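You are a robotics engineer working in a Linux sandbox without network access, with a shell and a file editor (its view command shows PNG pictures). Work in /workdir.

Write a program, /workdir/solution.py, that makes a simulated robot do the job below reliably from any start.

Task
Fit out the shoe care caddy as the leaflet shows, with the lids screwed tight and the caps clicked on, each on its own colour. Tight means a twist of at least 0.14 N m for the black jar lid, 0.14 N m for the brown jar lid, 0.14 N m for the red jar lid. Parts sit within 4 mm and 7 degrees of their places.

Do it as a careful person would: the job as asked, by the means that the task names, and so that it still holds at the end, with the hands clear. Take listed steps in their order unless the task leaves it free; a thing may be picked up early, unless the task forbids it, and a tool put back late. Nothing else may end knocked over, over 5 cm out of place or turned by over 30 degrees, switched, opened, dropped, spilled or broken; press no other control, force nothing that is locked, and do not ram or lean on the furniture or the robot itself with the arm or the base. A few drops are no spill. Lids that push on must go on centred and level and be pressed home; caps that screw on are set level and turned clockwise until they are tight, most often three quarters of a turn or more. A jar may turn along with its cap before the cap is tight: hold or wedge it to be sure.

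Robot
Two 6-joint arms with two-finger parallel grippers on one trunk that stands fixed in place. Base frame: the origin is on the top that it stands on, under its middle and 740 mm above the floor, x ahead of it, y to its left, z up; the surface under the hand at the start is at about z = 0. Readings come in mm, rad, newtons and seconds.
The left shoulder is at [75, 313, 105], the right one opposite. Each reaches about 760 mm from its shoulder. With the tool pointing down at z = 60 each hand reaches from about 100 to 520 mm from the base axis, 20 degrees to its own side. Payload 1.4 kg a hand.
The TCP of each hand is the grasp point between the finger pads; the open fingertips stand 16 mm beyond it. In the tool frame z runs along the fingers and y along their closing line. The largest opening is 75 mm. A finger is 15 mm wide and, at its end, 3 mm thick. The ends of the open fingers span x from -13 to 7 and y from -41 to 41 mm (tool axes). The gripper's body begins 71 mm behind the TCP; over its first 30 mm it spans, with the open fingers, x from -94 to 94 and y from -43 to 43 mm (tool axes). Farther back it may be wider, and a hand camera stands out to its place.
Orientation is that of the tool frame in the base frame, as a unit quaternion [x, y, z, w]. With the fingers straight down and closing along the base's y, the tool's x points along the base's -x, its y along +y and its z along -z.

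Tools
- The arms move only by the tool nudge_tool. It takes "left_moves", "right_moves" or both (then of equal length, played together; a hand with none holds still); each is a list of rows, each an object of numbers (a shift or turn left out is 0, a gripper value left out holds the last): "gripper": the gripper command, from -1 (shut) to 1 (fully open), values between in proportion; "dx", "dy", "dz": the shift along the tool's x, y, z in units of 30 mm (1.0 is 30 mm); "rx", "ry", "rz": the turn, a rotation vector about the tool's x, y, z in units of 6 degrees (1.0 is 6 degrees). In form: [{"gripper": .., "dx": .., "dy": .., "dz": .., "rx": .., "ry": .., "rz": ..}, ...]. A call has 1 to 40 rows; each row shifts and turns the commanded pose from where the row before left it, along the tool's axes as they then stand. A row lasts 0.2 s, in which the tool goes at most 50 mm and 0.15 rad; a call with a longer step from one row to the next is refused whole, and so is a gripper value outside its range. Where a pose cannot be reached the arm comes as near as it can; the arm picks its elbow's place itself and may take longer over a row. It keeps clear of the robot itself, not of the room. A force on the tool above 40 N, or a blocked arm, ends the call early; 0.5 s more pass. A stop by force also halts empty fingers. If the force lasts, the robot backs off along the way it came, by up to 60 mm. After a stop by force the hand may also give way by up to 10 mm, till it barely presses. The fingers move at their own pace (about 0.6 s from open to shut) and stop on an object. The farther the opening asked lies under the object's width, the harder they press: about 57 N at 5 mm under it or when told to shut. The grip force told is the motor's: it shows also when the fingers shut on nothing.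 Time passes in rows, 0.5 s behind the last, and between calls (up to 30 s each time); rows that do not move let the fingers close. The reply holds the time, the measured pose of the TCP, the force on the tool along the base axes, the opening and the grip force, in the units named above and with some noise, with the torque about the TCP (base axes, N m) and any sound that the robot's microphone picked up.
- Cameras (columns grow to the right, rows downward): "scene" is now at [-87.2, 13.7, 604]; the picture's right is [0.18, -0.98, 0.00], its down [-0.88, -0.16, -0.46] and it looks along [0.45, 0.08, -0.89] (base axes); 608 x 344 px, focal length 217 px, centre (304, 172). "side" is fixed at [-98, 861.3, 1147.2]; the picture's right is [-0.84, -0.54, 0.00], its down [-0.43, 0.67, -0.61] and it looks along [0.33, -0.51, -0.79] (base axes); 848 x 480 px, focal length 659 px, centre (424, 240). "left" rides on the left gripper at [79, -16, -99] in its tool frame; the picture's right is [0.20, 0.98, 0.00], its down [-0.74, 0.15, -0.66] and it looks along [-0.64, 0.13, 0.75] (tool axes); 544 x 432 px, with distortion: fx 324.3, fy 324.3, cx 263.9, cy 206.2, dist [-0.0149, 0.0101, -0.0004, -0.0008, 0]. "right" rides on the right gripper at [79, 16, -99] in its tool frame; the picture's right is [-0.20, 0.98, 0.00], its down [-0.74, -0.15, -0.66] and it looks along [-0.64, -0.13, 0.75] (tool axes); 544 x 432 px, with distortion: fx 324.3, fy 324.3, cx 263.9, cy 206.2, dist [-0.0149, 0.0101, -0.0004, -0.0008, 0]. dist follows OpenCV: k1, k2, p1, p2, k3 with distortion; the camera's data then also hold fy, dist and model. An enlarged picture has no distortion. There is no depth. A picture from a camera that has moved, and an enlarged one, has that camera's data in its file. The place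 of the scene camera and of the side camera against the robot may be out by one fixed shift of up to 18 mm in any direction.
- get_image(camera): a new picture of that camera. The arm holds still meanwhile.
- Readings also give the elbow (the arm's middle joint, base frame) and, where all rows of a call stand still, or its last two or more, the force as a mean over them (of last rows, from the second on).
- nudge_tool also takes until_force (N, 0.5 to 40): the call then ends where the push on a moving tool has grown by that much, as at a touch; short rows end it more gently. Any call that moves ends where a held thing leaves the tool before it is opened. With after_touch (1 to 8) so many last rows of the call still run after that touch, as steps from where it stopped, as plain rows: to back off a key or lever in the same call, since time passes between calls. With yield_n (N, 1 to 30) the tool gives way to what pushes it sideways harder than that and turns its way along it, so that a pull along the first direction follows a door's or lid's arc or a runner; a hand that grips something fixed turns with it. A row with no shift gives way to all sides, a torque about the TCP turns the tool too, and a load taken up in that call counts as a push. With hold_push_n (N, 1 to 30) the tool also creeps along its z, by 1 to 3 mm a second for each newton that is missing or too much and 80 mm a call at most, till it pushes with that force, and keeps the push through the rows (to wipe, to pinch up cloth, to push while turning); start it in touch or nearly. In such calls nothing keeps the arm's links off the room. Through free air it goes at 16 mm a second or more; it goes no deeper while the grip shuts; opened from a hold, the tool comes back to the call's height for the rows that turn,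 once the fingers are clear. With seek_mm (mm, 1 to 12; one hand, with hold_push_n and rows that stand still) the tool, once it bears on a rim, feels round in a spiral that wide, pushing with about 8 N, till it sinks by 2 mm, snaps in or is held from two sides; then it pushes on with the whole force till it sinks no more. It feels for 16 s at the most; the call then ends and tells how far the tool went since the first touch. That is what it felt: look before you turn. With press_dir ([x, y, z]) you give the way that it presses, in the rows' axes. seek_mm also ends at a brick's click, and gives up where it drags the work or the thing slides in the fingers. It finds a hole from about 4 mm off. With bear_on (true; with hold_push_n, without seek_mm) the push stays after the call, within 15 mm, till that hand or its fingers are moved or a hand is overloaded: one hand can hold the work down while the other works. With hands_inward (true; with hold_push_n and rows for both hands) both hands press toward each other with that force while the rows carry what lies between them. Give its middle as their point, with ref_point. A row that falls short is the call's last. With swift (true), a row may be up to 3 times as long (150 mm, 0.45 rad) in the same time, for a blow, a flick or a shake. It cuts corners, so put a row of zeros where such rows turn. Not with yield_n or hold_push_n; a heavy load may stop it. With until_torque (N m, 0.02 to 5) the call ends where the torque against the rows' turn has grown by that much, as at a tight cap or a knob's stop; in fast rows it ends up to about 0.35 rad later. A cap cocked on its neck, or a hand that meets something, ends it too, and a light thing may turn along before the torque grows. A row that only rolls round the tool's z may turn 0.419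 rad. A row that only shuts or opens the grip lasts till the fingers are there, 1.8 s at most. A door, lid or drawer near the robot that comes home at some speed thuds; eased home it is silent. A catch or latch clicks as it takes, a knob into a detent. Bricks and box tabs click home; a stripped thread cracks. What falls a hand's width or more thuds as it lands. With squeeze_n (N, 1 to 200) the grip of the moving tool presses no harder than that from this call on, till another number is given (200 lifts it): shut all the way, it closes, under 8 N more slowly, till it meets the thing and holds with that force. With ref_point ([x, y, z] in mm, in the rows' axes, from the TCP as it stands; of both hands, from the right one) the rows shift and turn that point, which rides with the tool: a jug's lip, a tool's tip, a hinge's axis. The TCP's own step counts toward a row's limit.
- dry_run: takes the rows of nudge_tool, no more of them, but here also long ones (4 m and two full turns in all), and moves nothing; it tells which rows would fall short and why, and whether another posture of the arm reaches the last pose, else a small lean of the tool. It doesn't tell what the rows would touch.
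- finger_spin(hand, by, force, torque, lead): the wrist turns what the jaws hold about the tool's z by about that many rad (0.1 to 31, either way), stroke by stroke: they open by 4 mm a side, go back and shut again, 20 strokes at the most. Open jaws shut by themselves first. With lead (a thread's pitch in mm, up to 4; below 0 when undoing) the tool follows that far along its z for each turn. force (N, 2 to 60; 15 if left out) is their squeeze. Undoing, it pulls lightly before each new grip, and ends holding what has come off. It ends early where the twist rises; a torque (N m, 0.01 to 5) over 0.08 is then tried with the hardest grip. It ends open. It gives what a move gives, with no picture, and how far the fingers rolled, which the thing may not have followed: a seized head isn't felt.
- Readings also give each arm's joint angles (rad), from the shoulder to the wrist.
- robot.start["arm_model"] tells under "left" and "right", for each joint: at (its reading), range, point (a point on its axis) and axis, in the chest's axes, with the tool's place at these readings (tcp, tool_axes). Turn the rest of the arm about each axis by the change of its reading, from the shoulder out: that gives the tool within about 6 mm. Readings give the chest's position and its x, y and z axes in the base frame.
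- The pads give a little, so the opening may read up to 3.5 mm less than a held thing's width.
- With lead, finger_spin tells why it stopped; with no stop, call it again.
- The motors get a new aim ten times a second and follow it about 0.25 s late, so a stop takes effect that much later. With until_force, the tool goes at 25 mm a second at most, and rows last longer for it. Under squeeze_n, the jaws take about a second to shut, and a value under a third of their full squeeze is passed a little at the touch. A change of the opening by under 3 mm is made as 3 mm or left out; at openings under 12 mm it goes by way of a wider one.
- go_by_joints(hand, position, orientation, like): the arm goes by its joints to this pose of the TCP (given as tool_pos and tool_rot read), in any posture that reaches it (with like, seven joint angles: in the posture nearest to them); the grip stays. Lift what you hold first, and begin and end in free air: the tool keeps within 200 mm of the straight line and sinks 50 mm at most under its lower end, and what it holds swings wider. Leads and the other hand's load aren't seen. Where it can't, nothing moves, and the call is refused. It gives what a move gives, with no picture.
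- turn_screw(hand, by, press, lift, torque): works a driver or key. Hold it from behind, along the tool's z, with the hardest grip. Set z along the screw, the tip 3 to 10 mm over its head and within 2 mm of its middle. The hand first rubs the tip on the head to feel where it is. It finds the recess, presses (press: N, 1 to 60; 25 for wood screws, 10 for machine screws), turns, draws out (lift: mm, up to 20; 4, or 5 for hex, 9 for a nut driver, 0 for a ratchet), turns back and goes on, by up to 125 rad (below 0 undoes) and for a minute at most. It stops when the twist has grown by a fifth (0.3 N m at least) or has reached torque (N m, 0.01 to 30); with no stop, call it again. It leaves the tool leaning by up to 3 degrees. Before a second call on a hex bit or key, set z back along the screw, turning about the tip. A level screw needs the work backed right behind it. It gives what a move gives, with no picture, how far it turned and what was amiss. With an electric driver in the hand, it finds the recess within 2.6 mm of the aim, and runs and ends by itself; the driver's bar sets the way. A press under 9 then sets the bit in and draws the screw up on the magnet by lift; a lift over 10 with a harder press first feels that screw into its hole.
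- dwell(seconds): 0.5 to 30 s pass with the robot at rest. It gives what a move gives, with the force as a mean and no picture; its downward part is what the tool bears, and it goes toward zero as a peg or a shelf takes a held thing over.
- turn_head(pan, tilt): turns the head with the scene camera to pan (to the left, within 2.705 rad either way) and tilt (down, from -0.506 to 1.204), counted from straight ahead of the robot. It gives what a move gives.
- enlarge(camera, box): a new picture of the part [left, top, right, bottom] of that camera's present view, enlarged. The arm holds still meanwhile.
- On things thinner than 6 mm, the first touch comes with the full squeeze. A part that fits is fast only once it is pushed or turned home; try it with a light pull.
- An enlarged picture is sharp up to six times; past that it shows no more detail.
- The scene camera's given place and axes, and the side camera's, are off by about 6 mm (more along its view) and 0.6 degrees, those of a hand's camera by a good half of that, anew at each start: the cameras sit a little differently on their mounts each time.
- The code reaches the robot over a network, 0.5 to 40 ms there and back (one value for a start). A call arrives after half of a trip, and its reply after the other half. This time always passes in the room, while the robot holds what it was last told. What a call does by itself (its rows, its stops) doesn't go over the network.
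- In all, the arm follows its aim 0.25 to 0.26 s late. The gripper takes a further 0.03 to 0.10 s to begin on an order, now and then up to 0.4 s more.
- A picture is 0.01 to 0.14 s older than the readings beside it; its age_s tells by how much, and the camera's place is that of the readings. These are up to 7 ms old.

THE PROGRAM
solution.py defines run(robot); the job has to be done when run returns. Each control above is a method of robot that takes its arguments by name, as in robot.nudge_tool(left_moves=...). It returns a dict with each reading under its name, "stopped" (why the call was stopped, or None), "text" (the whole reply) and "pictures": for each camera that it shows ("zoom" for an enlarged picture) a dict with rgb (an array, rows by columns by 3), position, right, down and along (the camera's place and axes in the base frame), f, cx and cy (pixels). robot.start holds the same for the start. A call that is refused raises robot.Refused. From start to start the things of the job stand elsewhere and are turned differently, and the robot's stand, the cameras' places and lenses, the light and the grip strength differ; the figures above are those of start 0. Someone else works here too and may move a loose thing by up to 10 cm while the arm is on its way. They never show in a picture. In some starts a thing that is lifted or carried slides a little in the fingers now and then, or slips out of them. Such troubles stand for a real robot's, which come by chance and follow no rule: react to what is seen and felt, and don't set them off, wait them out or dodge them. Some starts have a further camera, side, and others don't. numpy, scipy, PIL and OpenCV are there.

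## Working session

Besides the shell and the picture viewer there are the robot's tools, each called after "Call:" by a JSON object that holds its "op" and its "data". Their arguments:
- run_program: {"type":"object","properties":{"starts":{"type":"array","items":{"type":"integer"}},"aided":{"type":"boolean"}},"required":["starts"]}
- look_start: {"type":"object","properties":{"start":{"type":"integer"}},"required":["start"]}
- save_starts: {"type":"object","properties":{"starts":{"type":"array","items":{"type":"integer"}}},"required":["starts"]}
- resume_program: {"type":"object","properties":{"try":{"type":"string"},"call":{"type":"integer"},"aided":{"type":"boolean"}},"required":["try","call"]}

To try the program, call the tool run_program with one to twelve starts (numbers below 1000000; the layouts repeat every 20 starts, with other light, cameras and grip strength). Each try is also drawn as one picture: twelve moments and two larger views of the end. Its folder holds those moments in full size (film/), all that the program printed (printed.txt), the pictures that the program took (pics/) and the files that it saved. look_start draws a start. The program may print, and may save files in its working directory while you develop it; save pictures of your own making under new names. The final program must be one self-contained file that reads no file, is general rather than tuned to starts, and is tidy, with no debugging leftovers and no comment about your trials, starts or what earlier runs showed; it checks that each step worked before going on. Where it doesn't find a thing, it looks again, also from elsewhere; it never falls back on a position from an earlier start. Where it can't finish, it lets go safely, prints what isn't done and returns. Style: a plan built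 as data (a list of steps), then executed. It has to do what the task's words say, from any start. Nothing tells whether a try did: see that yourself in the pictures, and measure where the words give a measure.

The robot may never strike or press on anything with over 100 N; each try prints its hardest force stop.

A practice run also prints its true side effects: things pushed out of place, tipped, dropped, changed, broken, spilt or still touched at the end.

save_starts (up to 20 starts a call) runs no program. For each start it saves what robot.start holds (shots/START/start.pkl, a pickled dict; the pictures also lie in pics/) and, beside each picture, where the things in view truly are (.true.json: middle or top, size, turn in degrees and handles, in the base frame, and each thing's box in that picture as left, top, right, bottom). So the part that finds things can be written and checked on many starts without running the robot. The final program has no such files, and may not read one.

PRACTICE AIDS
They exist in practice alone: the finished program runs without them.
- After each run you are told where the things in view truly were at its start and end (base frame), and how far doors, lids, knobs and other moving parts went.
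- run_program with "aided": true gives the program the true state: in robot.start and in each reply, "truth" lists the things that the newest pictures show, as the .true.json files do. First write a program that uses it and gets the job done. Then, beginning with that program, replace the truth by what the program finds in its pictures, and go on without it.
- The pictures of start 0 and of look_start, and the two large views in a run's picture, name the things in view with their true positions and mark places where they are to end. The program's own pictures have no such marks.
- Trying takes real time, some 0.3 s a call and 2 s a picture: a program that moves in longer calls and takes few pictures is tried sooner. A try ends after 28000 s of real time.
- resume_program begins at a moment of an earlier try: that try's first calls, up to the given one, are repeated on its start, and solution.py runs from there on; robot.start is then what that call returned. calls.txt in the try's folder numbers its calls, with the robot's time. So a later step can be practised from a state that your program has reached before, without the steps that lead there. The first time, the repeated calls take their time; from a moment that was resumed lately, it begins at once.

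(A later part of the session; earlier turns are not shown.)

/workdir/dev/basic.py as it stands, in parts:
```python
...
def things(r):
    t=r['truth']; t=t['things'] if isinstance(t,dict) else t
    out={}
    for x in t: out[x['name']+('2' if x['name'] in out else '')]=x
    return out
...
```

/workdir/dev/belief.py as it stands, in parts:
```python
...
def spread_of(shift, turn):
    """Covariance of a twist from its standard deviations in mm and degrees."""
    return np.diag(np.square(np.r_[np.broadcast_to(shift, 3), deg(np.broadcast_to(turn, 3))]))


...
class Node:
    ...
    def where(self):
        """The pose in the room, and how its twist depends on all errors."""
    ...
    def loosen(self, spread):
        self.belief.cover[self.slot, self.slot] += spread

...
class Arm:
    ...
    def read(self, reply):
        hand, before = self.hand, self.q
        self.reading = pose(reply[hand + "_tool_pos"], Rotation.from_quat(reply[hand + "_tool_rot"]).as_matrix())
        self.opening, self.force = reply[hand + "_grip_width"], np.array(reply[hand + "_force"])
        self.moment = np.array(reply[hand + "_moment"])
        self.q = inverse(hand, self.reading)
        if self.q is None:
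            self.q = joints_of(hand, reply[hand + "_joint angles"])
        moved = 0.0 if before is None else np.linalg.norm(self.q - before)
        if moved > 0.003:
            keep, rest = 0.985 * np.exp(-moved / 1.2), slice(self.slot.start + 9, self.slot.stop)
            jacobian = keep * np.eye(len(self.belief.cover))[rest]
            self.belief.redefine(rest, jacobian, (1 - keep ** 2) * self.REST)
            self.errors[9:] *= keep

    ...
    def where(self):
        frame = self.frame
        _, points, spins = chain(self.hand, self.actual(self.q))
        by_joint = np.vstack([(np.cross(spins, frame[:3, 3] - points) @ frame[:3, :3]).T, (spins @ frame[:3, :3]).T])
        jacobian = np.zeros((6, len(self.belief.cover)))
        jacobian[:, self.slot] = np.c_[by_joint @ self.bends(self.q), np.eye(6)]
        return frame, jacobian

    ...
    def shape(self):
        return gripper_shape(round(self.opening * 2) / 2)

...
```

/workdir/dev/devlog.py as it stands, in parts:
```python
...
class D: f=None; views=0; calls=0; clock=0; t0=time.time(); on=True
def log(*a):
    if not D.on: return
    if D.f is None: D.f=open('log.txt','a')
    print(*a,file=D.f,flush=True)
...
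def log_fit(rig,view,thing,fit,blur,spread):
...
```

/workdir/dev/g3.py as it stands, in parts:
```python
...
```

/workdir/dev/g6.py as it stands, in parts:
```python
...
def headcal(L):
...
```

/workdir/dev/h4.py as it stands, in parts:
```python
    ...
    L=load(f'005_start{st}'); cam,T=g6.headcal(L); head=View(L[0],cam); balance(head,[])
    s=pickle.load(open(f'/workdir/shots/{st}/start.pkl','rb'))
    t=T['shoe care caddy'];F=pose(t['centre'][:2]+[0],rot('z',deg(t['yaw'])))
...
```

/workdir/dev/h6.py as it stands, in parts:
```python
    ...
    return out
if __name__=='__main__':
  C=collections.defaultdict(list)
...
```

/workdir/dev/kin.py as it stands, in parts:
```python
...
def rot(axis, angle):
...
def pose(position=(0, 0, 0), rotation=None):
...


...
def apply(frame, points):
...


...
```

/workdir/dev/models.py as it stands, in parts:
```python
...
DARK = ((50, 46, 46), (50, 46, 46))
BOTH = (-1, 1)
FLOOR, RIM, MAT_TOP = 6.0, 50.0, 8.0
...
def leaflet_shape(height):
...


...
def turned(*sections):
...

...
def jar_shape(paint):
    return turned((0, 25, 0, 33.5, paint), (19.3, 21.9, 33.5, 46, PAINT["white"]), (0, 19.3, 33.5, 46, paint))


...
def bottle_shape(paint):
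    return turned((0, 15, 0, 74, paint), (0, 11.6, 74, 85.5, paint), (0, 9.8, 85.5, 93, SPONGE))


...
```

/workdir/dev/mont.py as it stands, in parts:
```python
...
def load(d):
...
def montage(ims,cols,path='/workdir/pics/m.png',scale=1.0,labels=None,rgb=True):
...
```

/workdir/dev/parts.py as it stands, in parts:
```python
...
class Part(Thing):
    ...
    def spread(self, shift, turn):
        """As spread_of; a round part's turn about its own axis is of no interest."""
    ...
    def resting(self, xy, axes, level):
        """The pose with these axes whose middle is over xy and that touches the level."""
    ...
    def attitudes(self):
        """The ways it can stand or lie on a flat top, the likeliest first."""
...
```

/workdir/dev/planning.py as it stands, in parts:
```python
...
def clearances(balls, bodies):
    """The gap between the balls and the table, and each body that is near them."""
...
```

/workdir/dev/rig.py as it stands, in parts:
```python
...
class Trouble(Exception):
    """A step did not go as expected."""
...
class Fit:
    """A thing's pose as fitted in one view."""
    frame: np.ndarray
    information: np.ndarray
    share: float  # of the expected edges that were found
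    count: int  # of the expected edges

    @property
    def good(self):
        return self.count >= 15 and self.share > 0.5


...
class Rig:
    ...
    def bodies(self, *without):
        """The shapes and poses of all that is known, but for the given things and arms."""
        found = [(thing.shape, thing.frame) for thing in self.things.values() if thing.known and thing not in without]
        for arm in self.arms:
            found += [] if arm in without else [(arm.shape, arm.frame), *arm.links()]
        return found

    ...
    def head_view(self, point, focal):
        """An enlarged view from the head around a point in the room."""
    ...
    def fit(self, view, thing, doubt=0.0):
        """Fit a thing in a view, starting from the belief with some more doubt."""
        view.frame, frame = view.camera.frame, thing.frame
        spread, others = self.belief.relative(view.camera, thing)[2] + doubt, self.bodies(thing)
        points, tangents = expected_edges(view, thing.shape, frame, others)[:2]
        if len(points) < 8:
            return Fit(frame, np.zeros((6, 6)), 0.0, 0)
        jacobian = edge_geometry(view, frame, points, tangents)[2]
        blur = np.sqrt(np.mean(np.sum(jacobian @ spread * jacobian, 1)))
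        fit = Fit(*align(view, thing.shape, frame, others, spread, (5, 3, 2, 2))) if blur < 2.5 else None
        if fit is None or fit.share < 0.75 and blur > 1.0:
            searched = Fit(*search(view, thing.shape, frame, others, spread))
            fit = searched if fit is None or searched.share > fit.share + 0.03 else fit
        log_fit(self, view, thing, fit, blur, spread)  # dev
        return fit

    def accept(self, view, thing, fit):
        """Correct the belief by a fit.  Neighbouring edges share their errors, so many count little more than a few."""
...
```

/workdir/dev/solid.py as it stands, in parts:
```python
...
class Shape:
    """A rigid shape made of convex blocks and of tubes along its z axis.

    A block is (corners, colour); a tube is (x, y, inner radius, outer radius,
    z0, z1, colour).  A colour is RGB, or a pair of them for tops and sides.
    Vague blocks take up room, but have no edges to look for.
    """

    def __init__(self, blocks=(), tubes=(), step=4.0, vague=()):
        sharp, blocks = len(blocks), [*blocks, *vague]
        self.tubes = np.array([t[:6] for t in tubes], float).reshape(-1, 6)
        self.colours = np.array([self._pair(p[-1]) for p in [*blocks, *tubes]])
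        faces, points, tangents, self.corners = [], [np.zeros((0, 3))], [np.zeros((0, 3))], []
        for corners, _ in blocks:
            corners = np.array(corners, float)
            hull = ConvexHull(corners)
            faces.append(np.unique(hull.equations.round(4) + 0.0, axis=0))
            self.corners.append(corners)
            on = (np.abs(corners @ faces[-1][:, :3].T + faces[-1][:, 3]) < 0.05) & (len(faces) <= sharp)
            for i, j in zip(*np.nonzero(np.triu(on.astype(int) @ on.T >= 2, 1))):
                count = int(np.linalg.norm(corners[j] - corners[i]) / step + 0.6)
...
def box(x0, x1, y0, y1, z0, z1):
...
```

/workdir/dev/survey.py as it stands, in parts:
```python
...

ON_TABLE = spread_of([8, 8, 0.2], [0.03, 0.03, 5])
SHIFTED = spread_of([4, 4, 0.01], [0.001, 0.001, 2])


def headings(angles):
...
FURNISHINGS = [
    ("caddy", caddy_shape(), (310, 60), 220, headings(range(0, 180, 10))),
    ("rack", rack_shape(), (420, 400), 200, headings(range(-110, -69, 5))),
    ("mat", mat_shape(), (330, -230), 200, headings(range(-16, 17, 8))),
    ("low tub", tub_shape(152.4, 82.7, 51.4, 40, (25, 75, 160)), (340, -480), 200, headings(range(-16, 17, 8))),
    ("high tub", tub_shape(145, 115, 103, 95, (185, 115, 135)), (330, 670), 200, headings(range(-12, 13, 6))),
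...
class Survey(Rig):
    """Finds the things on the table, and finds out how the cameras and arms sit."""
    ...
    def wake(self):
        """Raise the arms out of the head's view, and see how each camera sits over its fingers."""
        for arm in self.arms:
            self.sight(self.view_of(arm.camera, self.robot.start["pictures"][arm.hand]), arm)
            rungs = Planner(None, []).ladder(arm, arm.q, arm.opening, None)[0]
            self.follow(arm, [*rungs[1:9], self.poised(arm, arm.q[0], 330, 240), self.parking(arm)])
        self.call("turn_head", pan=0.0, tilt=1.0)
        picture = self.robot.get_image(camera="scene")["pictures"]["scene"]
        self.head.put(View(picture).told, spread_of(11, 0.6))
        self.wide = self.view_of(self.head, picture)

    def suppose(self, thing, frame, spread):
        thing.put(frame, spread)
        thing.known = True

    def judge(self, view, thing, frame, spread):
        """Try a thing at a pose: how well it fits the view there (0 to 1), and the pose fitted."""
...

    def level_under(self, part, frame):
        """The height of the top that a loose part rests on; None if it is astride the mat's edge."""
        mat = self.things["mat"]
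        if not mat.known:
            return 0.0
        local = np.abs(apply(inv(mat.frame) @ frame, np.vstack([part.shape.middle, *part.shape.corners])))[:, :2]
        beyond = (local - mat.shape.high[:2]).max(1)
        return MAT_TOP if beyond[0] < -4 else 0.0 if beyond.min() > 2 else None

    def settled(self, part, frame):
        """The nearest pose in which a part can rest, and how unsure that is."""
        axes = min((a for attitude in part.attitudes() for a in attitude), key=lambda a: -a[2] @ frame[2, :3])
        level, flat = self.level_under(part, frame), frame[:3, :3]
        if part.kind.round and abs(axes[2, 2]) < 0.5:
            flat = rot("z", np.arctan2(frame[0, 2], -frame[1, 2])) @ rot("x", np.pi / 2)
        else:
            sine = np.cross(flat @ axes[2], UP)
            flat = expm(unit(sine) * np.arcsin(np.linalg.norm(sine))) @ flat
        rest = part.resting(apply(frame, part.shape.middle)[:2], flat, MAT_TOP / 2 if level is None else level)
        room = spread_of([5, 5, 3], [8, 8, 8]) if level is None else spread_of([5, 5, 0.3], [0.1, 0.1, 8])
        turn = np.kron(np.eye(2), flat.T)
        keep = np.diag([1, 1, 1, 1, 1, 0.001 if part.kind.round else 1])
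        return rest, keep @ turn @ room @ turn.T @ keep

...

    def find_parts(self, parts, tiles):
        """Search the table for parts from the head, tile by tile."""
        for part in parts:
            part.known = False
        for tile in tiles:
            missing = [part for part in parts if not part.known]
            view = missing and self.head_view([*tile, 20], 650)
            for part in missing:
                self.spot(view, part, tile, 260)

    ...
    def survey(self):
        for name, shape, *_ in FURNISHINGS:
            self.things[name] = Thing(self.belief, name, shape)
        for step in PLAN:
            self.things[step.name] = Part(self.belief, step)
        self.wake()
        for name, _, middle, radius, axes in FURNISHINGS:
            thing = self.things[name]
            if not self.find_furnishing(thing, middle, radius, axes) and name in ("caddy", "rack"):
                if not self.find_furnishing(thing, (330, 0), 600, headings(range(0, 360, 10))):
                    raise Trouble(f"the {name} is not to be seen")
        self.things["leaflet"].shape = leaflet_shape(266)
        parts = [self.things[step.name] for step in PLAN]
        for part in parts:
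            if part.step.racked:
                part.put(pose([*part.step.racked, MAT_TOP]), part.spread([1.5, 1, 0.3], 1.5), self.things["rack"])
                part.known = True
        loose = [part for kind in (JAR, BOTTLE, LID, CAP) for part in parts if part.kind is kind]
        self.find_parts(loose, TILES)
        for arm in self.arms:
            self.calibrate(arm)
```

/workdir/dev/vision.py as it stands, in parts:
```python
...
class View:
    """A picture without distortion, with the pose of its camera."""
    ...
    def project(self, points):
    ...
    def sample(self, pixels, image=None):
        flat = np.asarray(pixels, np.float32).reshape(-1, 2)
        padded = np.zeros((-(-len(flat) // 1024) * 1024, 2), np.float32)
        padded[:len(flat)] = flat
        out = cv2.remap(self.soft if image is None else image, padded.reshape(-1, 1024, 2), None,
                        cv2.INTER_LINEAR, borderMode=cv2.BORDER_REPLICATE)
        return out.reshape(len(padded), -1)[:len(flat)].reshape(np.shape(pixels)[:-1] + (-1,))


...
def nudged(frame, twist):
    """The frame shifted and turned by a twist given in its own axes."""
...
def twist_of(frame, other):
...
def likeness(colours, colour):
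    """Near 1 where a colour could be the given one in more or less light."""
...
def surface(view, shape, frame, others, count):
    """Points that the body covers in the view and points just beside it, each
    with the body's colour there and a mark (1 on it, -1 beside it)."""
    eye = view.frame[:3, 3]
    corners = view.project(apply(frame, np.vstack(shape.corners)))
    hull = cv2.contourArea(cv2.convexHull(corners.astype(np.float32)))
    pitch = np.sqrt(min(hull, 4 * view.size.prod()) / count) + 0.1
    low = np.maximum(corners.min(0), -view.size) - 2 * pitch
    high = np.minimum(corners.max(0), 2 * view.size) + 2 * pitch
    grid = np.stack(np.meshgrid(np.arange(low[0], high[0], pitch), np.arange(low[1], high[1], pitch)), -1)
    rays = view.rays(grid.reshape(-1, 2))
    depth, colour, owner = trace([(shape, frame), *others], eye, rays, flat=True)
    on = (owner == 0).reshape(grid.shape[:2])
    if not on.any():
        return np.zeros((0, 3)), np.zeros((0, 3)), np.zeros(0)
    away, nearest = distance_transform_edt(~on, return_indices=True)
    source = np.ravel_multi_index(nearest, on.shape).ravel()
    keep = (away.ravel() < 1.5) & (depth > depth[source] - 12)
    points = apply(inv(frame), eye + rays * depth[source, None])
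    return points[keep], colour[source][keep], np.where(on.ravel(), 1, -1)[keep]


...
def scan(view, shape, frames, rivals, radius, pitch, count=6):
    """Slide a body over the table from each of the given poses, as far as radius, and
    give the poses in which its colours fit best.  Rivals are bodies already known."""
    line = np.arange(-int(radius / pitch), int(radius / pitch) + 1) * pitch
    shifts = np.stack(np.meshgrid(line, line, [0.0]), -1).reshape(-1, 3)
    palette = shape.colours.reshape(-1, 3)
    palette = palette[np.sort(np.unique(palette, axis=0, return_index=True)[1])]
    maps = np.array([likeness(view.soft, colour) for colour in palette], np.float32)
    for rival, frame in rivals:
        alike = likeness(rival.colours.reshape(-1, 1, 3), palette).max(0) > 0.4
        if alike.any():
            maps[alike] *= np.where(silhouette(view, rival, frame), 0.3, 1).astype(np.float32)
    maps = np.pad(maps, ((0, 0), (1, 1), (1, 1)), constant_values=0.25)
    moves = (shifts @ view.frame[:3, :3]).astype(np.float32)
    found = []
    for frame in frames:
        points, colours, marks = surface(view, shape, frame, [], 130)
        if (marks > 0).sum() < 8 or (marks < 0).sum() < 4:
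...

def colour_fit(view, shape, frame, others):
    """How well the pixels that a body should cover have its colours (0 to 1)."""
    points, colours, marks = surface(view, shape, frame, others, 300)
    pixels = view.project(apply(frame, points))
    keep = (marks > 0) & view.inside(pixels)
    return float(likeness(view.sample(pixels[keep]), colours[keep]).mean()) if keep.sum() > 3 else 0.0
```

View /workdir/pics/m.png

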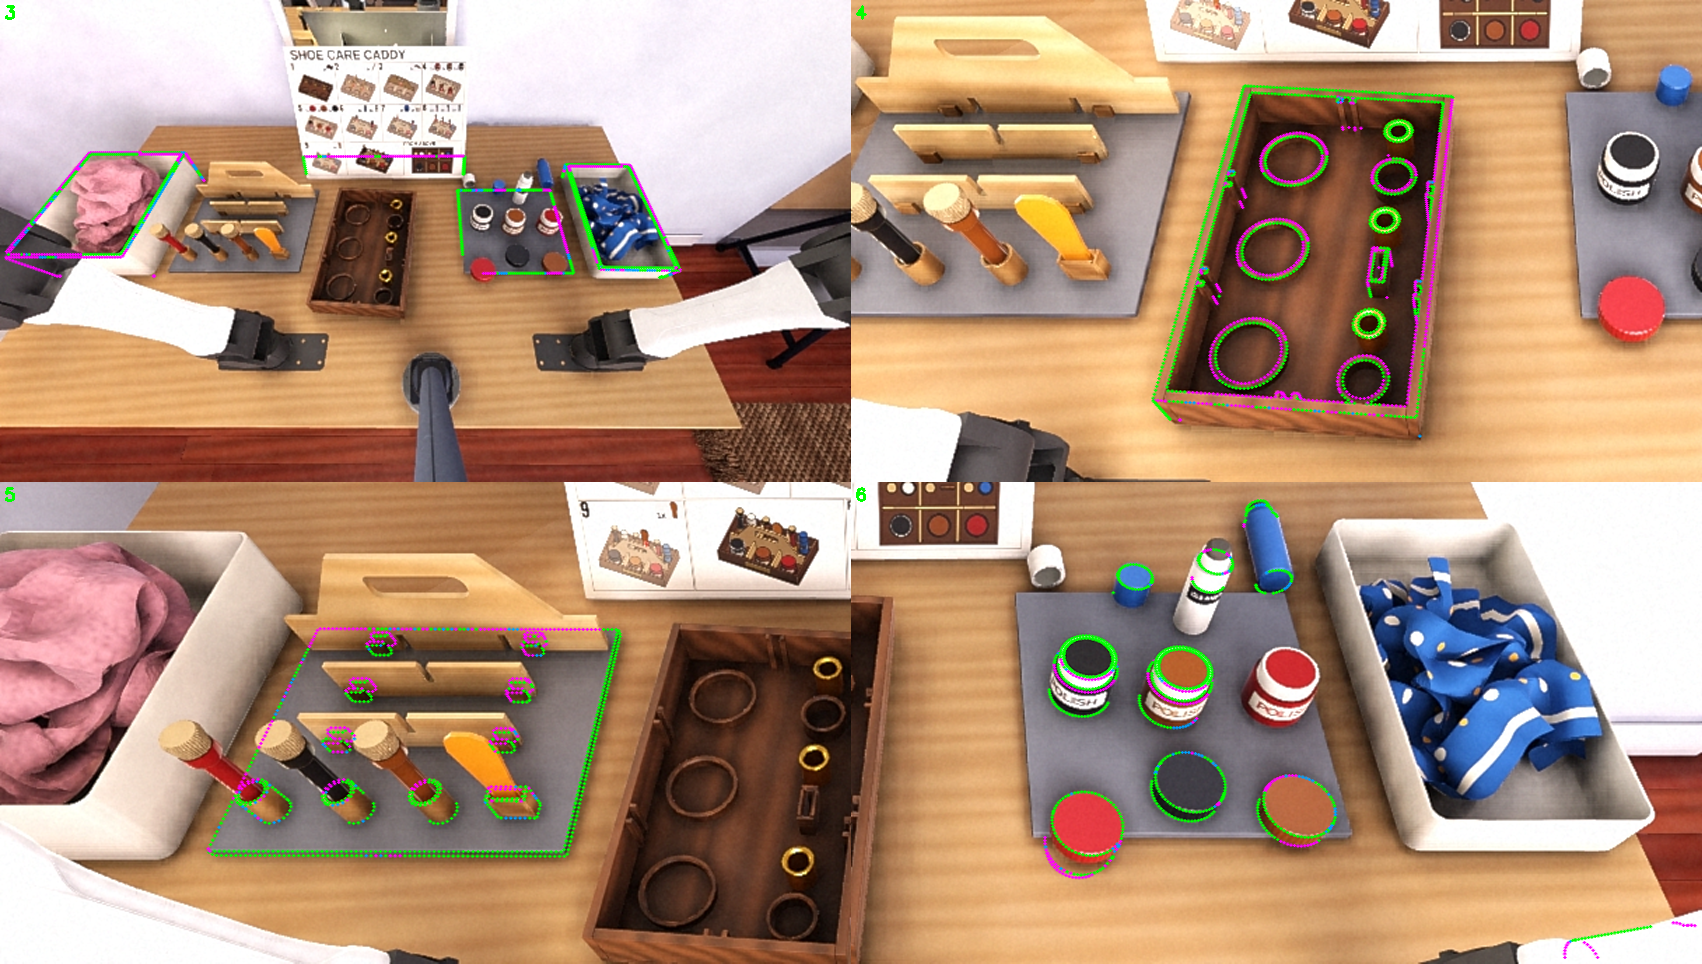

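```bash
cd /workdir/dev; cat > t1.py <<'EOF'
from dbg import *
import g6
rows=[]
for st in (4,8,2):
    L=load(f'005_start{st}'); cam,T=g6.headcal(L)
    def side(name,w,h):
        t=T[name]; d=np.array(t['centre'])-cam[:3,3]
        v=min((View(p,cam) for p in L[5:11]),key=lambda v:np.linalg.norm(v.project(np.array(t['centre']))-v.size/2))
        r=25 if 'jar' in name and 'lid' not in name else 26 if 'lid' in name else 15
        a=np.arctan2(d[1],d[0])+np.pi
        A,Z=np.meshgrid(np.linspace(-1.4,1.4,int(w*10)),np.arange(h,-8,-.25))
        P=np.c_[t['centre'][0]+r*np.cos(a+A.ravel()),t['centre'][1]+r*np.sin(a+A.ravel()),Z.ravel()+t['foot_top_z'][0]]
        im=v.sample(v.project(P),v.rgb.astype(np.float32)).reshape(A.shape+(3,)).astype(np.uint8)
        for z in range(0,h,10): im[int((h-z)*4)-1,::4]=(0,255,255)
        return im
    rows.append(np.hstack([side(n,w,95) for n,w in(('black polish jar',28),('brown polish jar',28),('red polish jar',28),('white cleaner bottle',20),('blue gloss bottle',20),('red jar lid',28))]))
montage(rows,1)
EOF
python t1.py
```

```text
(no output)
```

View /workdir/pics/m.png

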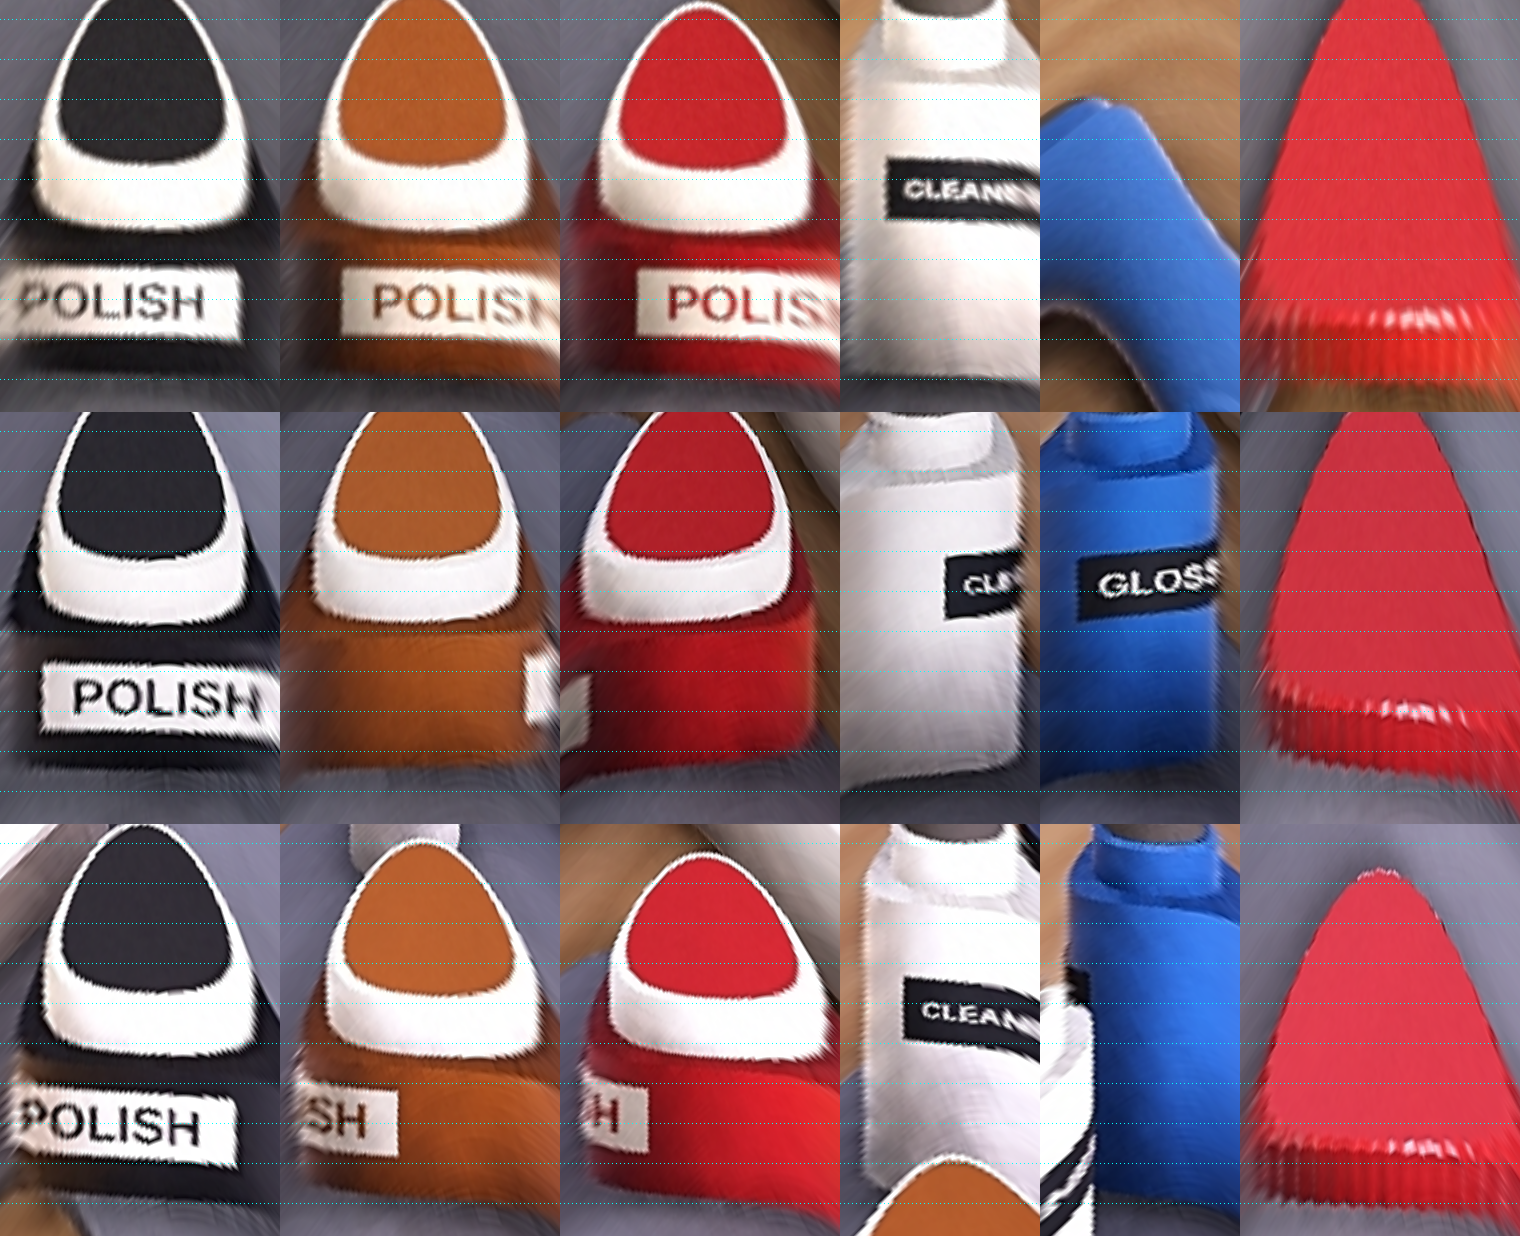

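```bash
cd /workdir/dev; python - <<'EOF'
def sub(path,old,new,cnt=1):
    s=open(path).read(); assert old in s,(path,old); open(path,'w').write(s.replace(old,new) if cnt==0 else s.replace(old,new,cnt))
sub('solid.py','''        faces, points, tangents, self.corners''','''        self.palette = np.unique([c for c in self.colours.reshape(-1, 3) if np.isfinite(c).all()], axis=0)
        faces, points, tangents, self.corners''')
sub('solid.py','''or a pair of them for tops and sides.
''','''or a pair of them for tops and sides; NaN if unknown.
''')
sub('vision.py','''    palette = shape.colours.reshape(-1, 3)
    palette = palette[np.sort(np.unique(palette, axis=0, return_index=True)[1])]
''','''    palette = shape.palette
''')
sub('vision.py','rival.colours.reshape(-1, 1, 3)','rival.palette[:, None]')
sub('vision.py','''(depth > depth[source] - 12)
''','''(depth > depth[source] - 12) & np.isfinite(colour[source, 0])
''')
s=open('vision.py').read()
s=s[:s.index('def colour_fit')]+'''def colour_fit(view, shape, frame, others):
    """How well a body's colours are found on it and not beside it (0 to 1)."""
    points, colours, marks = surface(view, shape, frame, others, 300)
    pixels = view.project(apply(frame, points))
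    fit, inside = likeness(view.sample(pixels), colours), view.inside(pixels)
    on, beside = fit[inside & (marks > 0)], fit[inside & (marks < 0)]
    if len(on) < 4 or len(beside) < 4:
        return 0.0
    return float(np.sqrt(on).mean() * (1 - 0.7 * beside.mean()))
'''
open('vision.py','w').write(s)
sub('models.py','''BOTH = (-1, 1)''','''LABEL = (np.nan,) * 3
BOTH = (-1, 1)''')
sub('models.py','''turned((0, 25, 0, 33.5, paint), (19.3''','''turned((0, 25, 0, 8, paint), (0, 25, 8, 28, LABEL), (0, 25, 28, 33.5, paint),
                  (19.3''')
sub('models.py','''turned((0, 15, 0, 74, paint), (0, 11.6''','''turned((0, 15, 0, 37, paint), (0, 15, 37, 56, LABEL), (0, 15, 56, 74, paint),
                  (0, 11.6''')
sub('rig.py','''    count: int  # of the expected edges

    @property
    def good(self):
        return self.count >= 15 and self.share > 0.5
''','''    count: int  # of the expected edges
    good: bool = False
''')
sub('rig.py','''        log_fit(''','''        step = twist_of(frame, fit.frame)
        plausible = step @ np.linalg.solve(spread, step) < 36
        fit.good = plausible and fit.share > 0.5 and fit.count >= min(15 + 4 * blur, 150)
        log_fit(''')
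sub('rig.py','''        found = [(thing.shape, thing.frame) for thing in self.things.values() if thing.known and thing not in without]
''','''        found = [(thing.shape, thing.frame) for thing in self.things.values()
                 if thing.known and getattr(thing.parent, "known", True) and thing not in without]
''')
s=open('survey.py').read()
a=s.index('    def suppose'); b=s.index('    def level_under')
s=s[:a]+'''    def judge(self, view, thing, frame, settle):
        """Try a thing near a pose: how well it fits the view (0 to 1), and where.
        settle gives the nearest pose in which it can rest, and how unsure that is."""
        score, thing.known = 0.0, True
        for _ in range(2):
            thing.put(*settle(thing, frame))
            fit = self.fit(view, thing)
            score, frame = fit.share * colour_fit(view, thing.shape, fit.frame, self.bodies(thing)), fit.frame
            if fit.count < 15 or score < 0.15:
                break
        thing.known = False
        return score * min(fit.count / 30, 1), frame

    def adopt(self, view, thing, frame, settle):
        """Take a thing as found; where it stands on the table tells nothing about the camera."""
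        thing.put(*settle(thing, frame))
        thing.known = True
        fit = self.fit(view, thing)
        thing.loosen(in_axes(thing.frame, spread_of([100, 100, 0], 0)))
        self.accept(view, thing, fit)

    def find_furnishing(self, thing, middle, radius, axes):
        view, thing.known = self.wide, False
        view.frame = self.head.frame
        frames = scan(view, thing.shape, [pose([*middle, 0], turn) for turn in axes], self.bodies(), radius, 8, 3)
        if frames and thing.name != "high tub":
            view = self.head_view(apply(frames[0], thing.shape.middle), 500)
        if thing.name == "caddy":
            frames += [frame @ pose(rotation=rot("z", np.pi)) for frame in frames]
        trials = [self.judge(view, thing, frame, on_table) for frame in frames]
        log('furnishing', thing.name, [(round(s, 2), f[:2, 3].round()) for s, f in trials])  # dev
        score, frame = max(trials, key=lambda trial: trial[0], default=(0, None))
        if score > 0.15:
            self.adopt(view, thing, frame, on_table)
        return thing.known

'''+s[b:]
a=s.index('        turn = np.kron(np.eye(2), flat.T)'); b=s.index('    def find_parts')
s=s[:a]+'''        keep = np.diag([1, 1, 1, 1, 1, 0.01 if part.kind.round else 1])
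        return rest, keep @ in_axes(rest, room) @ keep + spread_of(0.01, 0.001)

    def spot(self, view, part, middle, radius):
        """Search a view for a loose part around a point; True if it is there."""
        part.known, view.frame = False, view.camera.frame
        best, rivals = (0.35, None), self.bodies()
        for attitude, chance in zip(part.attitudes(), (1.0, 0.95, 0.8)):
            frames = [part.resting(np.array(middle[:2]), axes, MAT_TOP / 2) for axes in attitude]
            for frame in scan(view, part.shape, frames, rivals, radius, 4, 3):
                if clearances(np.c_[apply(frame, part.skin), np.zeros(len(part.skin))], rivals).min() > -7:
                    score, frame = self.judge(view, part, frame, self.settled)
                    log('   spot', part.name, f'{score:.2f}', frame[:3, 3], frame[2, :3])  # dev
                    best = (score * chance, frame) if score * chance > best[0] else best
            if best[0] > 0.6 and part.kind is not CAP:
                break
        if best[1] is not None:
            self.adopt(view, part, best[1], self.settled)
        return part.known

'''+s[b:]
s=s.replace('''ON_TABLE = spread_of([8, 8, 0.2], [0.03, 0.03, 5])
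SHIFTED = spread_of([4, 4, 0.01], [0.001, 0.001, 2])

''','''def in_axes(frame, spread):
    """A covariance given in the room's axes, in those of a frame."""
    turn = np.kron(np.eye(2), frame[:3, :3].T)
    return turn @ spread @ turn.T


def on_table(thing, frame):
    """The nearest pose flat on the table, and how unsure that is."""
    flat = pose([*frame[:2, 3], 0], rot("z", np.arctan2(frame[1, 0], frame[0, 0])))
    return flat, spread_of([10, 10, 0.2], [0.03, 0.03, 4])

''')
a=s.index('        self.wake()\n'); b=s.index('        loose = [part')
s=s[:a]+'''        parts = [self.things[step.name] for step in PLAN]
        for part in parts:
            if part.step.racked:
                part.put(pose([*part.step.racked, MAT_TOP]), part.spread([1.5, 1, 0.3], 1.5), self.things["rack"])
                part.known = True
        self.wake()
        for name, _, middle, radius, axes in FURNISHINGS:
            thing = self.things[name]
            if not self.find_furnishing(thing, middle, radius, axes) and name in ("caddy", "rack"):
                if not self.find_furnishing(thing, (330, 0), 600, headings(range(0, 360, 10))):
                    raise Trouble(f"the {name} is not to be seen")
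        self.things["leaflet"].shape = leaflet_shape(266)
'''+s[b:]
open('survey.py','w').write(s)
EOF
cat > ed.py <<'EOF'
def sub(path,old,new,cnt=1):
    s=open(path).read(); assert old in s,(path,old); open(path,'w').write(s.replace(old,new) if cnt==0 else s.replace(old,new,cnt))
def between(path,a,b,new):
    s=open(path).read(); i=s.index(a); j=len(s) if b is None else s.index(b,i); open(path,'w').write(s[:i]+new+s[j:])
EOF
```

```text
(no output)
```

Call:
{"op": "run_program", "data": {"starts": [4,11]}}

```text
start 4: the program crashed; ended at 37 s after 10 calls; force stops 0; side effects: none; picture: runs/010_start4/film.png
truly, at the start (base frame, mm): shoe care caddy middle [281.0, 137.0, 25.0], turned 176.0 degrees; slotted divider middle [387.0, 433.0, 29.0], turned -90.0 degrees; slotted divider middle [332.0, 433.0, 29.0], turned -90.0 degrees; handle panel middle [442.0, 433.0, 66.0], turned -90.0 degrees; black dauber middle [265.0, 468.0, 64.0], turned -90.0 degrees; brown dauber middle [265.0, 398.0, 64.0], turned -90.0 degrees; red dauber middle [265.0, 538.0, 64.0], turned -90.0 degrees; shoe horn middle [265.0, 333.0, 64.0], turned -90.0 degrees; black polish jar middle [358.0, -122.0, 31.0], turned -123.0 degrees; brown polish jar middle [347.0, -195.0, 31.0], turned -90.0 degrees; red polish jar middle [347.0, -278.0, 31.0], turned -90.0 degrees; white cleaner bottle middle [432.0, -225.0, 55.0], turned -90.0 degrees; blue gloss bottle middle [521.0, -307.0, 15.0], turned 89.0 degrees; black jar lid middle [264.0, -195.0, 16.0], turned -90.0 degrees; brown jar lid middle [244.0, -273.0, 16.0], turned 11.0 degrees; red jar lid middle [229.0, -114.0, 16.0], turned 71.0 degrees
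truly, at the end (base frame, mm): shoe care caddy middle [281.0, 137.0, 25.0], turned 176.0 degrees; slotted divider middle [387.0, 433.0, 29.0], turned -90.0 degrees; slotted divider middle [332.0, 433.0, 29.0], turned -90.0 degrees; handle panel middle [442.0, 433.0, 66.0], turned -90.0 degrees; black dauber middle [265.0, 468.0, 64.0], turned -90.0 degrees; brown dauber middle [265.0, 398.0, 64.0], turned -90.0 degrees; red dauber middle [265.0, 538.0, 64.0], turned -90.0 degrees; shoe horn middle [265.0, 333.0, 64.0], turned -90.0 degrees; black polish jar middle [358.0, -122.0, 31.0], turned -123.0 degrees; brown polish jar middle [347.0, -195.0, 31.0], turned -90.0 degrees; red polish jar middle [347.0, -278.0, 31.0], turned -90.0 degrees; white cleaner bottle middle [432.0, -225.0, 55.0], turned -90.0 degrees; blue gloss bottle middle [521.0, -307.0, 15.0], turned 89.0 degrees; black jar lid middle [264.0, -195.0, 16.0], turned -90.0 degrees; brown jar lid middle [244.0, -273.0, 16.0], turned 11.0 degrees; red jar lid middle [229.0, -114.0, 16.0], turned 71.0 degrees
Traceback (most recent call last):
  File "solution.py", line 8, in run
    try: s.survey()
         ~~~~~~~~^^
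  File "/workdir/dev/survey.py", line 202, in survey
    self.find_parts(loose, TILES)
    ~~~~~~~~~~~~~~~^^^^^^^^^^^^^^
  File "/workdir/dev/survey.py", line 152, in find_parts
    self.spot(view, part, tile, 260)
    ~~~~~~~~~^^^^^^^^^^^^^^^^^^^^^^^
  File "/workdir/dev/survey.py", line 135, in spot
    score, frame = self.judge(view, part, frame, self.settled)
                   ~~~~~~~~~~^^^^^^^^^^^^^^^^^^^^^^^^^^^^^^^^^
  File "/workdir/dev/survey.py", line 75, in judge
    score, frame = fit.share * colour_fit(view, thing.shape, fit.frame, self.bodies(thing)), fit.frame
                               ~~~~~~~~~~^^^^^^^^^^^^^^^^^^^^^^^^^^^^^^^^^^^^^^^^^^^^^^^^^^
  File "/workdir/dev/vision.py", line 313, in colour_fit
    fit, inside = likeness(view.sample(pixels), colours), view.inside(pixels)
                           ~~~~~~~~~~~^^^^^^^^
  File "/workdir/dev/vision.py", line 42, in sample
    out = cv2.remap(self.soft if image is None else image, padded.reshape(-1, 1024, 2), None,
cv2.error: OpenCV(4.12.0) /io/opencv/modules/imgproc/src/imgwarp.cpp:1703: error: (-215:Assertion failed) !_map1.empty() in function 'remap'

start 11: the program crashed; ended at 34 s after 10 calls; force stops 0; side effects: none; picture: runs/010_start11/film.png
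truly, at the start (base frame, mm): shoe care caddy middle [269.0, 74.0, 25.0], turned 163.0 degrees; slotted divider middle [351.0, 385.0, 29.0], turned -89.0 degrees; slotted divider middle [296.0, 384.0, 29.0], turned -89.0 degrees; handle panel middle [406.0, 386.0, 66.0], turned -89.0 degrees; black dauber middle [229.0, 418.0, 64.0], turned -89.0 degrees; brown dauber middle [230.0, 348.0, 64.0], turned -89.0 degrees; red dauber middle [228.0, 488.0, 64.0], turned -89.0 degrees; shoe horn middle [230.0, 283.0, 64.0], turned -89.0 degrees; black polish jar middle [309.0, -132.0, 31.0], turned 136.0 degrees; brown polish jar middle [290.0, -236.0, 31.0], turned -94.0 degrees; red polish jar middle [290.0, -334.0, 31.0], turned -29.0 degrees; white cleaner bottle middle [373.0, -273.0, 55.0], turned -94.0 degrees; blue gloss bottle middle [368.0, -332.0, 55.0], turned -94.0 degrees; black jar lid middle [207.0, -230.0, 16.0], turned -94.0 degrees; brown jar lid middle [181.0, -315.0, 16.0], turned -8.0 degrees; red jar lid middle [196.0, -135.0, 16.0], turned 164.0 degrees
truly, at the end (base frame, mm): shoe care caddy middle [269.0, 74.0, 25.0], turned 163.0 degrees; slotted divider middle [351.0, 385.0, 29.0], turned -89.0 degrees; slotted divider middle [296.0, 384.0, 29.0], turned -89.0 degrees; handle panel middle [406.0, 386.0, 66.0], turned -89.0 degrees; black dauber middle [229.0, 418.0, 64.0], turned -89.0 degrees; brown dauber middle [230.0, 348.0, 64.0], turned -89.0 degrees; red dauber middle [228.0, 488.0, 64.0], turned -89.0 degrees; shoe horn middle [230.0, 283.0, 64.0], turned -89.0 degrees; black polish jar middle [309.0, -132.0, 31.0], turned 136.0 degrees; brown polish jar middle [290.0, -236.0, 31.0], turned -94.0 degrees; red polish jar middle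 [290.0, -334.0, 31.0], turned -29.0 degrees; white cleaner bottle middle [373.0, -273.0, 55.0], turned -94.0 degrees; blue gloss bottle middle [368.0, -332.0, 55.0], turned -94.0 degrees; black jar lid middle [207.0, -230.0, 16.0], turned -94.0 degrees; brown jar lid middle [181.0, -315.0, 16.0], turned -8.0 degrees; red jar lid middle [196.0, -135.0, 16.0], turned 164.0 degrees
Traceback (most recent call last):
  File "solution.py", line 8, in run
    try: s.survey()
         ~~~~~~~~^^
  File "/workdir/dev/survey.py", line 202, in survey
    self.find_parts(loose, TILES)
    ~~~~~~~~~~~~~~~^^^^^^^^^^^^^^
  File "/workdir/dev/survey.py", line 152, in find_parts
    self.spot(view, part, tile, 260)
    ~~~~~~~~~^^^^^^^^^^^^^^^^^^^^^^^
  File "/workdir/dev/survey.py", line 135, in spot
    score, frame = self.judge(view, part, frame, self.settled)
                   ~~~~~~~~~~^^^^^^^^^^^^^^^^^^^^^^^^^^^^^^^^^
  File "/workdir/dev/survey.py", line 75, in judge
    score, frame = fit.share * colour_fit(view, thing.shape, fit.frame, self.bodies(thing)), fit.frame
                               ~~~~~~~~~~^^^^^^^^^^^^^^^^^^^^^^^^^^^^^^^^^^^^^^^^^^^^^^^^^^
  File "/workdir/dev/vision.py", line 313, in colour_fit
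    fit, inside = likeness(view.sample(pixels), colours), view.inside(pixels)
                           ~~~~~~~~~~~^^^^^^^^
  File "/workdir/dev/vision.py", line 42, in sample
    out = cv2.remap(self.soft if image is None else image, padded.reshape(-1, 1024, 2), None,
cv2.error: OpenCV(4.12.0) /io/opencv/modules/imgproc/src/imgwarp.cpp:1703: error: (-215:Assertion failed) !_map1.empty() in function 'remap'
```

```bash
cd /workdir/dev; python - <<'EOF'
from ed import *
sub('vision.py','padded = np.zeros((-(-len(flat) // 1024) * 1024, 2), np.float32)','padded = np.zeros(((len(flat) // 1024 + 1) * 1024, 2), np.float32)')
sub('vision.py','[:len(flat)].reshape(np.shape(pixels)[:-1] + (-1,))','[:len(flat)].reshape(np.shape(pixels)[:-1] + (3,))')
EOF
cat > mock.py <<'EOF'
from dbg import *
import devlog
from survey import *
import h6,g6
class Mock:
    def __init__(s,st):
        s.L=load(f'005_start{st}'); s.start=pickle.load(open(f'/workdir/shots/{st}/start.pkl','rb')); s.r=dict(s.start)
    def nudge_tool(s,**k):
        for h in SIDE:
            T=pose(s.r[h+'_tool_pos'],Rotation.from_quat(s.r[h+'_tool_rot']).as_matrix())
            for row in k.get(h+'_moves',[]): T=nudged(T,np.array([row.get(n,0) for n in 'dx dy dz rx ry rz'.split()])*np.repeat([30,deg(6)],3))
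            s.r[h+'_tool_pos']=T[:3,3]; s.r[h+'_tool_rot']=Rotation.from_matrix(T[:3,:3]).as_quat()
        return s.r
    def turn_head(s,**k): return s.r
    def get_image(s,camera): return {'pictures':{'scene':s.L[0]}}
    def enlarge(s,camera,box):
        w=s.L[0]; z=608/(box[2]-box[0]); f=w['f']*z; cx=(w['cx']-box[0])*z; cy=(w['cy']-box[1])*z
        out=None
        def warp(p):
            k=p['f']/f; M=np.array([[k,0,p['cx']-0.5-k*(cx-0.5)],[0,k,p['cy']-0.5-k*(cy-0.5)]])
            fl=cv2.INTER_CUBIC|cv2.WARP_INVERSE_MAP
            return cv2.warpAffine(p['rgb'],M,(608,344),flags=fl),cv2.warpAffine(np.ones((344,608),np.uint8),M,(608,344),flags=cv2.INTER_NEAREST|cv2.WARP_INVERSE_MAP)>0
        out=warp(w)[0].astype(np.float32)
        for im,m in sorted((warp(p) for p in s.L[1:4]),key=lambda e:e[1].sum()):
            m=cv2.erode(m.astype(np.uint8),np.ones((5,5)))>0
            if m.sum()>100: out[m]=im[m]*(np.median(out[m],0)/np.median(im[m],0))
        return {'pictures':{'zoom':{**w,'rgb':out.clip(0,255).astype(np.uint8),'f':f,'cx':cx,'cy':cy}}}
if __name__=='__main__':
    import shutil
    for st in eval(sys.argv[1]):
        d=f'/workdir/runs/m{st}_'; shutil.rmtree(d,ignore_errors=True); os.makedirs(d); os.chdir(d); D.f=None; D.views=0
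        m=Mock(st); s=Survey(m); s.calibrate=lambda arm:None; t0=time.process_time(); s.survey()
        cam,T=g6.headcal(m.L); out=[]
        for n,t in s.things.items():
            k=[x for x in T if x.split()[0]==n.split()[0] and x.split()[-1]==n.split()[-1]] if n!='caddy' else ['shoe care caddy']
            if not t.known: out.append(f'MISSING {n}')
            elif k:
                e=apply(cam@inv(s.head.frame)@t.frame,t.shape.middle)-T[k[0]]['centre']
                if np.linalg.norm(e)>3: out.append(f'{n} {e.round()}')
        print(st,f'{time.process_time()-t0:.0f}s',D.views,out,flush=True)
EOF
export OMP_NUM_THREADS=1; (python mock.py "[0,1,2,3,4]" > /tmp/a.txt 2>&1 &  python mock.py "[5,7,8,9,10]" >/tmp/b.txt 2>&1; wait); cat /tmp/a.txt /tmp/b.txt; grep -h furn ../runs/m[0-4]_/log.txt | cut -c1-250
```

```text
0 52s 13 ['red jar [ 3. -2.  0.]', 'brown lid [ 3. -3. -1.]', 'blue bottle [ 39. -19. -33.]', 'MISSING blue cap', 'black dauber [-3. -1.  1.]', 'red dauber [-4. -1.  1.]']
1 48s 13 ['brown jar [-3. -2. -1.]', 'red jar [-3. -2. -1.]', 'black lid [-3. -1. -1.]', 'brown lid [-4. -1. -2.]', 'white bottle [-4. -2. -2.]', 'MISSING blue bottle', 'red dauber [3. 0. 2.]']
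2 47s 13 ['brown lid [-5. -7. -3.]', 'MISSING white cap']
3 45s 13 ['handle panel [-4.  1.  2.]', 'brown jar [ 4. -1. -1.]', 'red jar [ 4. -2. -1.]', 'black lid [ 3. -2. -1.]', 'brown lid [ 3. -2. -2.]', 'MISSING blue bottle', 'black dauber [-4.  0.  3.]', 'brown dauber [-3.  0.  2.]', 'red dauber [-5.  0.  3.]', 'shoe horn [-3.  0.  2.]']
4 39s 9 ['black dauber [-0. -0.  3.]', 'red dauber [-0. -0.  4.]']
5 51s 13 ['MISSING blue bottle']
7 55s 13 ['MISSING brown lid', 'blue bottle [ 29. -22. -27.]']
8 43s 13 ['handle panel [-4.  1.  2.]', 'black jar [ 3. -1. -1.]', 'brown jar [ 5. -2. -1.]', 'red jar [ 6. -2. -2.]', 'black lid [ 4. -3. -2.]', 'brown lid [ 5. -3. -2.]', 'red lid [ 2. -3. -1.]', 'white bottle [ 3.  0. -2.]', 'MISSING blue bottle', 'black dauber [-5. -1.  3.]', 'brown dauber [-4. -1.  3.]', 'red dauber [-5. -1.  4.]', 'shoe horn [-3. -1.  3.]']
9 52s 13 ['handle panel [-3.  1.  2.]', 'red jar [ 4. -2. -1.]', 'white bottle [ 4.  0. -1.]', 'MISSING blue bottle', 'black dauber [-4. -0.  4.]', 'brown dauber [-3. -0.  3.]', 'red dauber [-5. -0.  4.]', 'shoe horn [-3. -0.  3.]']
10 45s 12 ['red jar [-122.  194.   -4.]', 'red lid [ 118. -193.   21.]', 'white bottle [ 3. -2. -3.]']
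furnishing caddy [(0.3, array([400., 110.])), (0.3, array([400., 110.])), (0.11, array([398., 107.])), (0.2, array([399., 110.])), (0.18, array([392., 118.])), (0.13, array([394.,  98.]))]
furnishing rack [(0.59, array([448., 428.])), (0.59, array([448., 428.])), (0.59, array([448., 428.]))]
furnishing mat [(0.37, array([ 365., -190.])), (0.37, array([ 365., -190.])), (0.37, array([ 365., -190.]))]
furnishing low tub [(0.25, array([ 368., -439.])), (0.25, array([ 368., -439.])), (0.25, array([ 368., -439.]))]
furnishing high tub [(0.26, array([358., 697.])), (0.26, array([358., 697.])), (0.26, array([358., 697.]))]
furnishing leaflet [(0.2, array([590., 106.])), (0.19, array([590., 106.])), (0.19, array([624., 102.]))]
furnishing caddy [(0.27, array([249.,  62.])), (0.11, array([243.,  63.])), (0.13, array([223.,  56.])), (0.51, array([249.,  62.])), (0.1, array([189.,  87.])), (0.51, array([249.,  62.]))]
furnishing rack [(0.73, array([438., 341.])), (0.73, array([438., 341.])), (0.73, array([438., 341.]))]
furnishing mat [(0.44, array([ 332., -292.])), (0.45, array([ 332., -292.])), (0.44, array([ 332., -292.]))]
furnishing low tub [(0.24, array([ 360., -525.])), (0.24, array([ 360., -525.])), (0.24, array([ 360., -525.]))]
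furnishing high tub [(0.3, array([342., 612.])), (0.31, array([343., 612.])), (0.32, array([345., 612.]))]
furnishing leaflet [(0.2, array([655.,  21.])), (0.2, array([654.,  21.])), (0.2, array([618.,  75.]))]
furnishing caddy [(0.54, array([289., -11.])), (0.54, array([289., -11.])), (0.54, array([289., -11.])), (0.32, array([289., -11.])), (0.29, array([289., -11.])), (0.29, array([289., -11.]))]
furnishing rack [(0.75, array([442., 320.])), (0.75, array([442., 320.])), (0.75, array([442., 320.]))]
furnishing mat [(0.47, array([ 355., -308.])), (0.47, array([ 355., -308.])), (0.47, array([ 355., -308.]))]
furnishing low tub [(0.22, array([ 371., -545.])), (0.1, array([ 134., -706.])), (0.24, array([ 144., -695.]))]
furnishing high tub [(0.35, array([363., 595.])), (0.35, array([363., 595.])), (0.35, array([363., 595.]))]
furnishing leaflet [(0.31, array([535.,  47.])), (0.2, array([649.,  72.])), (0.19, array([651.,  23.]))]
furnishing caddy [(0.2, array([250., 122.])), (0.2, array([250., 122.])), (0.33, array([250., 121.])), (0.33, array([250., 121.])), (0.33, array([250., 121.])), (0.12, array([227., 101.]))]
furnishing rack [(0.67, array([420., 442.])), (0.67, array([420., 442.])), (0.67, array([420., 442.]))]
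furnishing mat [(0.34, array([ 329., -194.])), (0.34, array([ 329., -194.])), (0.34, array([ 329., -194.]))]
furnishing low tub [(0.23, array([ 361., -429.])), (0.21, array([ 361., -429.])), (0.21, array([ 361., -429.]))]
furnishing high tub [(0.24, array([335., 707.])), (0.26, array([334., 707.])), (0.25, array([334., 707.]))]
furnishing leaflet [(0.19, array([591., 192.])), (0.22, array([591., 148.])), (0.2, array([591., 148.]))]
furnishing caddy [(0.19, array([288., 128.])), (0.19, array([288., 128.])), (0.12, array([276., 128.])), (0.32, array([287., 128.])), (0.32, array([287., 128.])), (0.13, array([307., 130.]))]
furnishing rack [(0.7, array([446., 426.])), (0.7, array([446., 426.])), (0.7, array([446., 426.]))]
furnishing mat [(0.37, array([ 347., -205.])), (0.37, array([ 347., -205.])), (0.37, array([ 347., -205.]))]
furnishing low tub [(0.23, array([ 367., -439.])), (0.23, array([ 367., -439.])), (0.23, array([ 367., -439.]))]
furnishing high tub [(0.18, array([357., 695.])), (0.22, array([361., 703.])), (0.22, array([361., 703.]))]
furnishing leaflet [(0.19, array([633., 143.])), (0.17, array([613., 101.])), (0.32, array([521., 109.]))]
```

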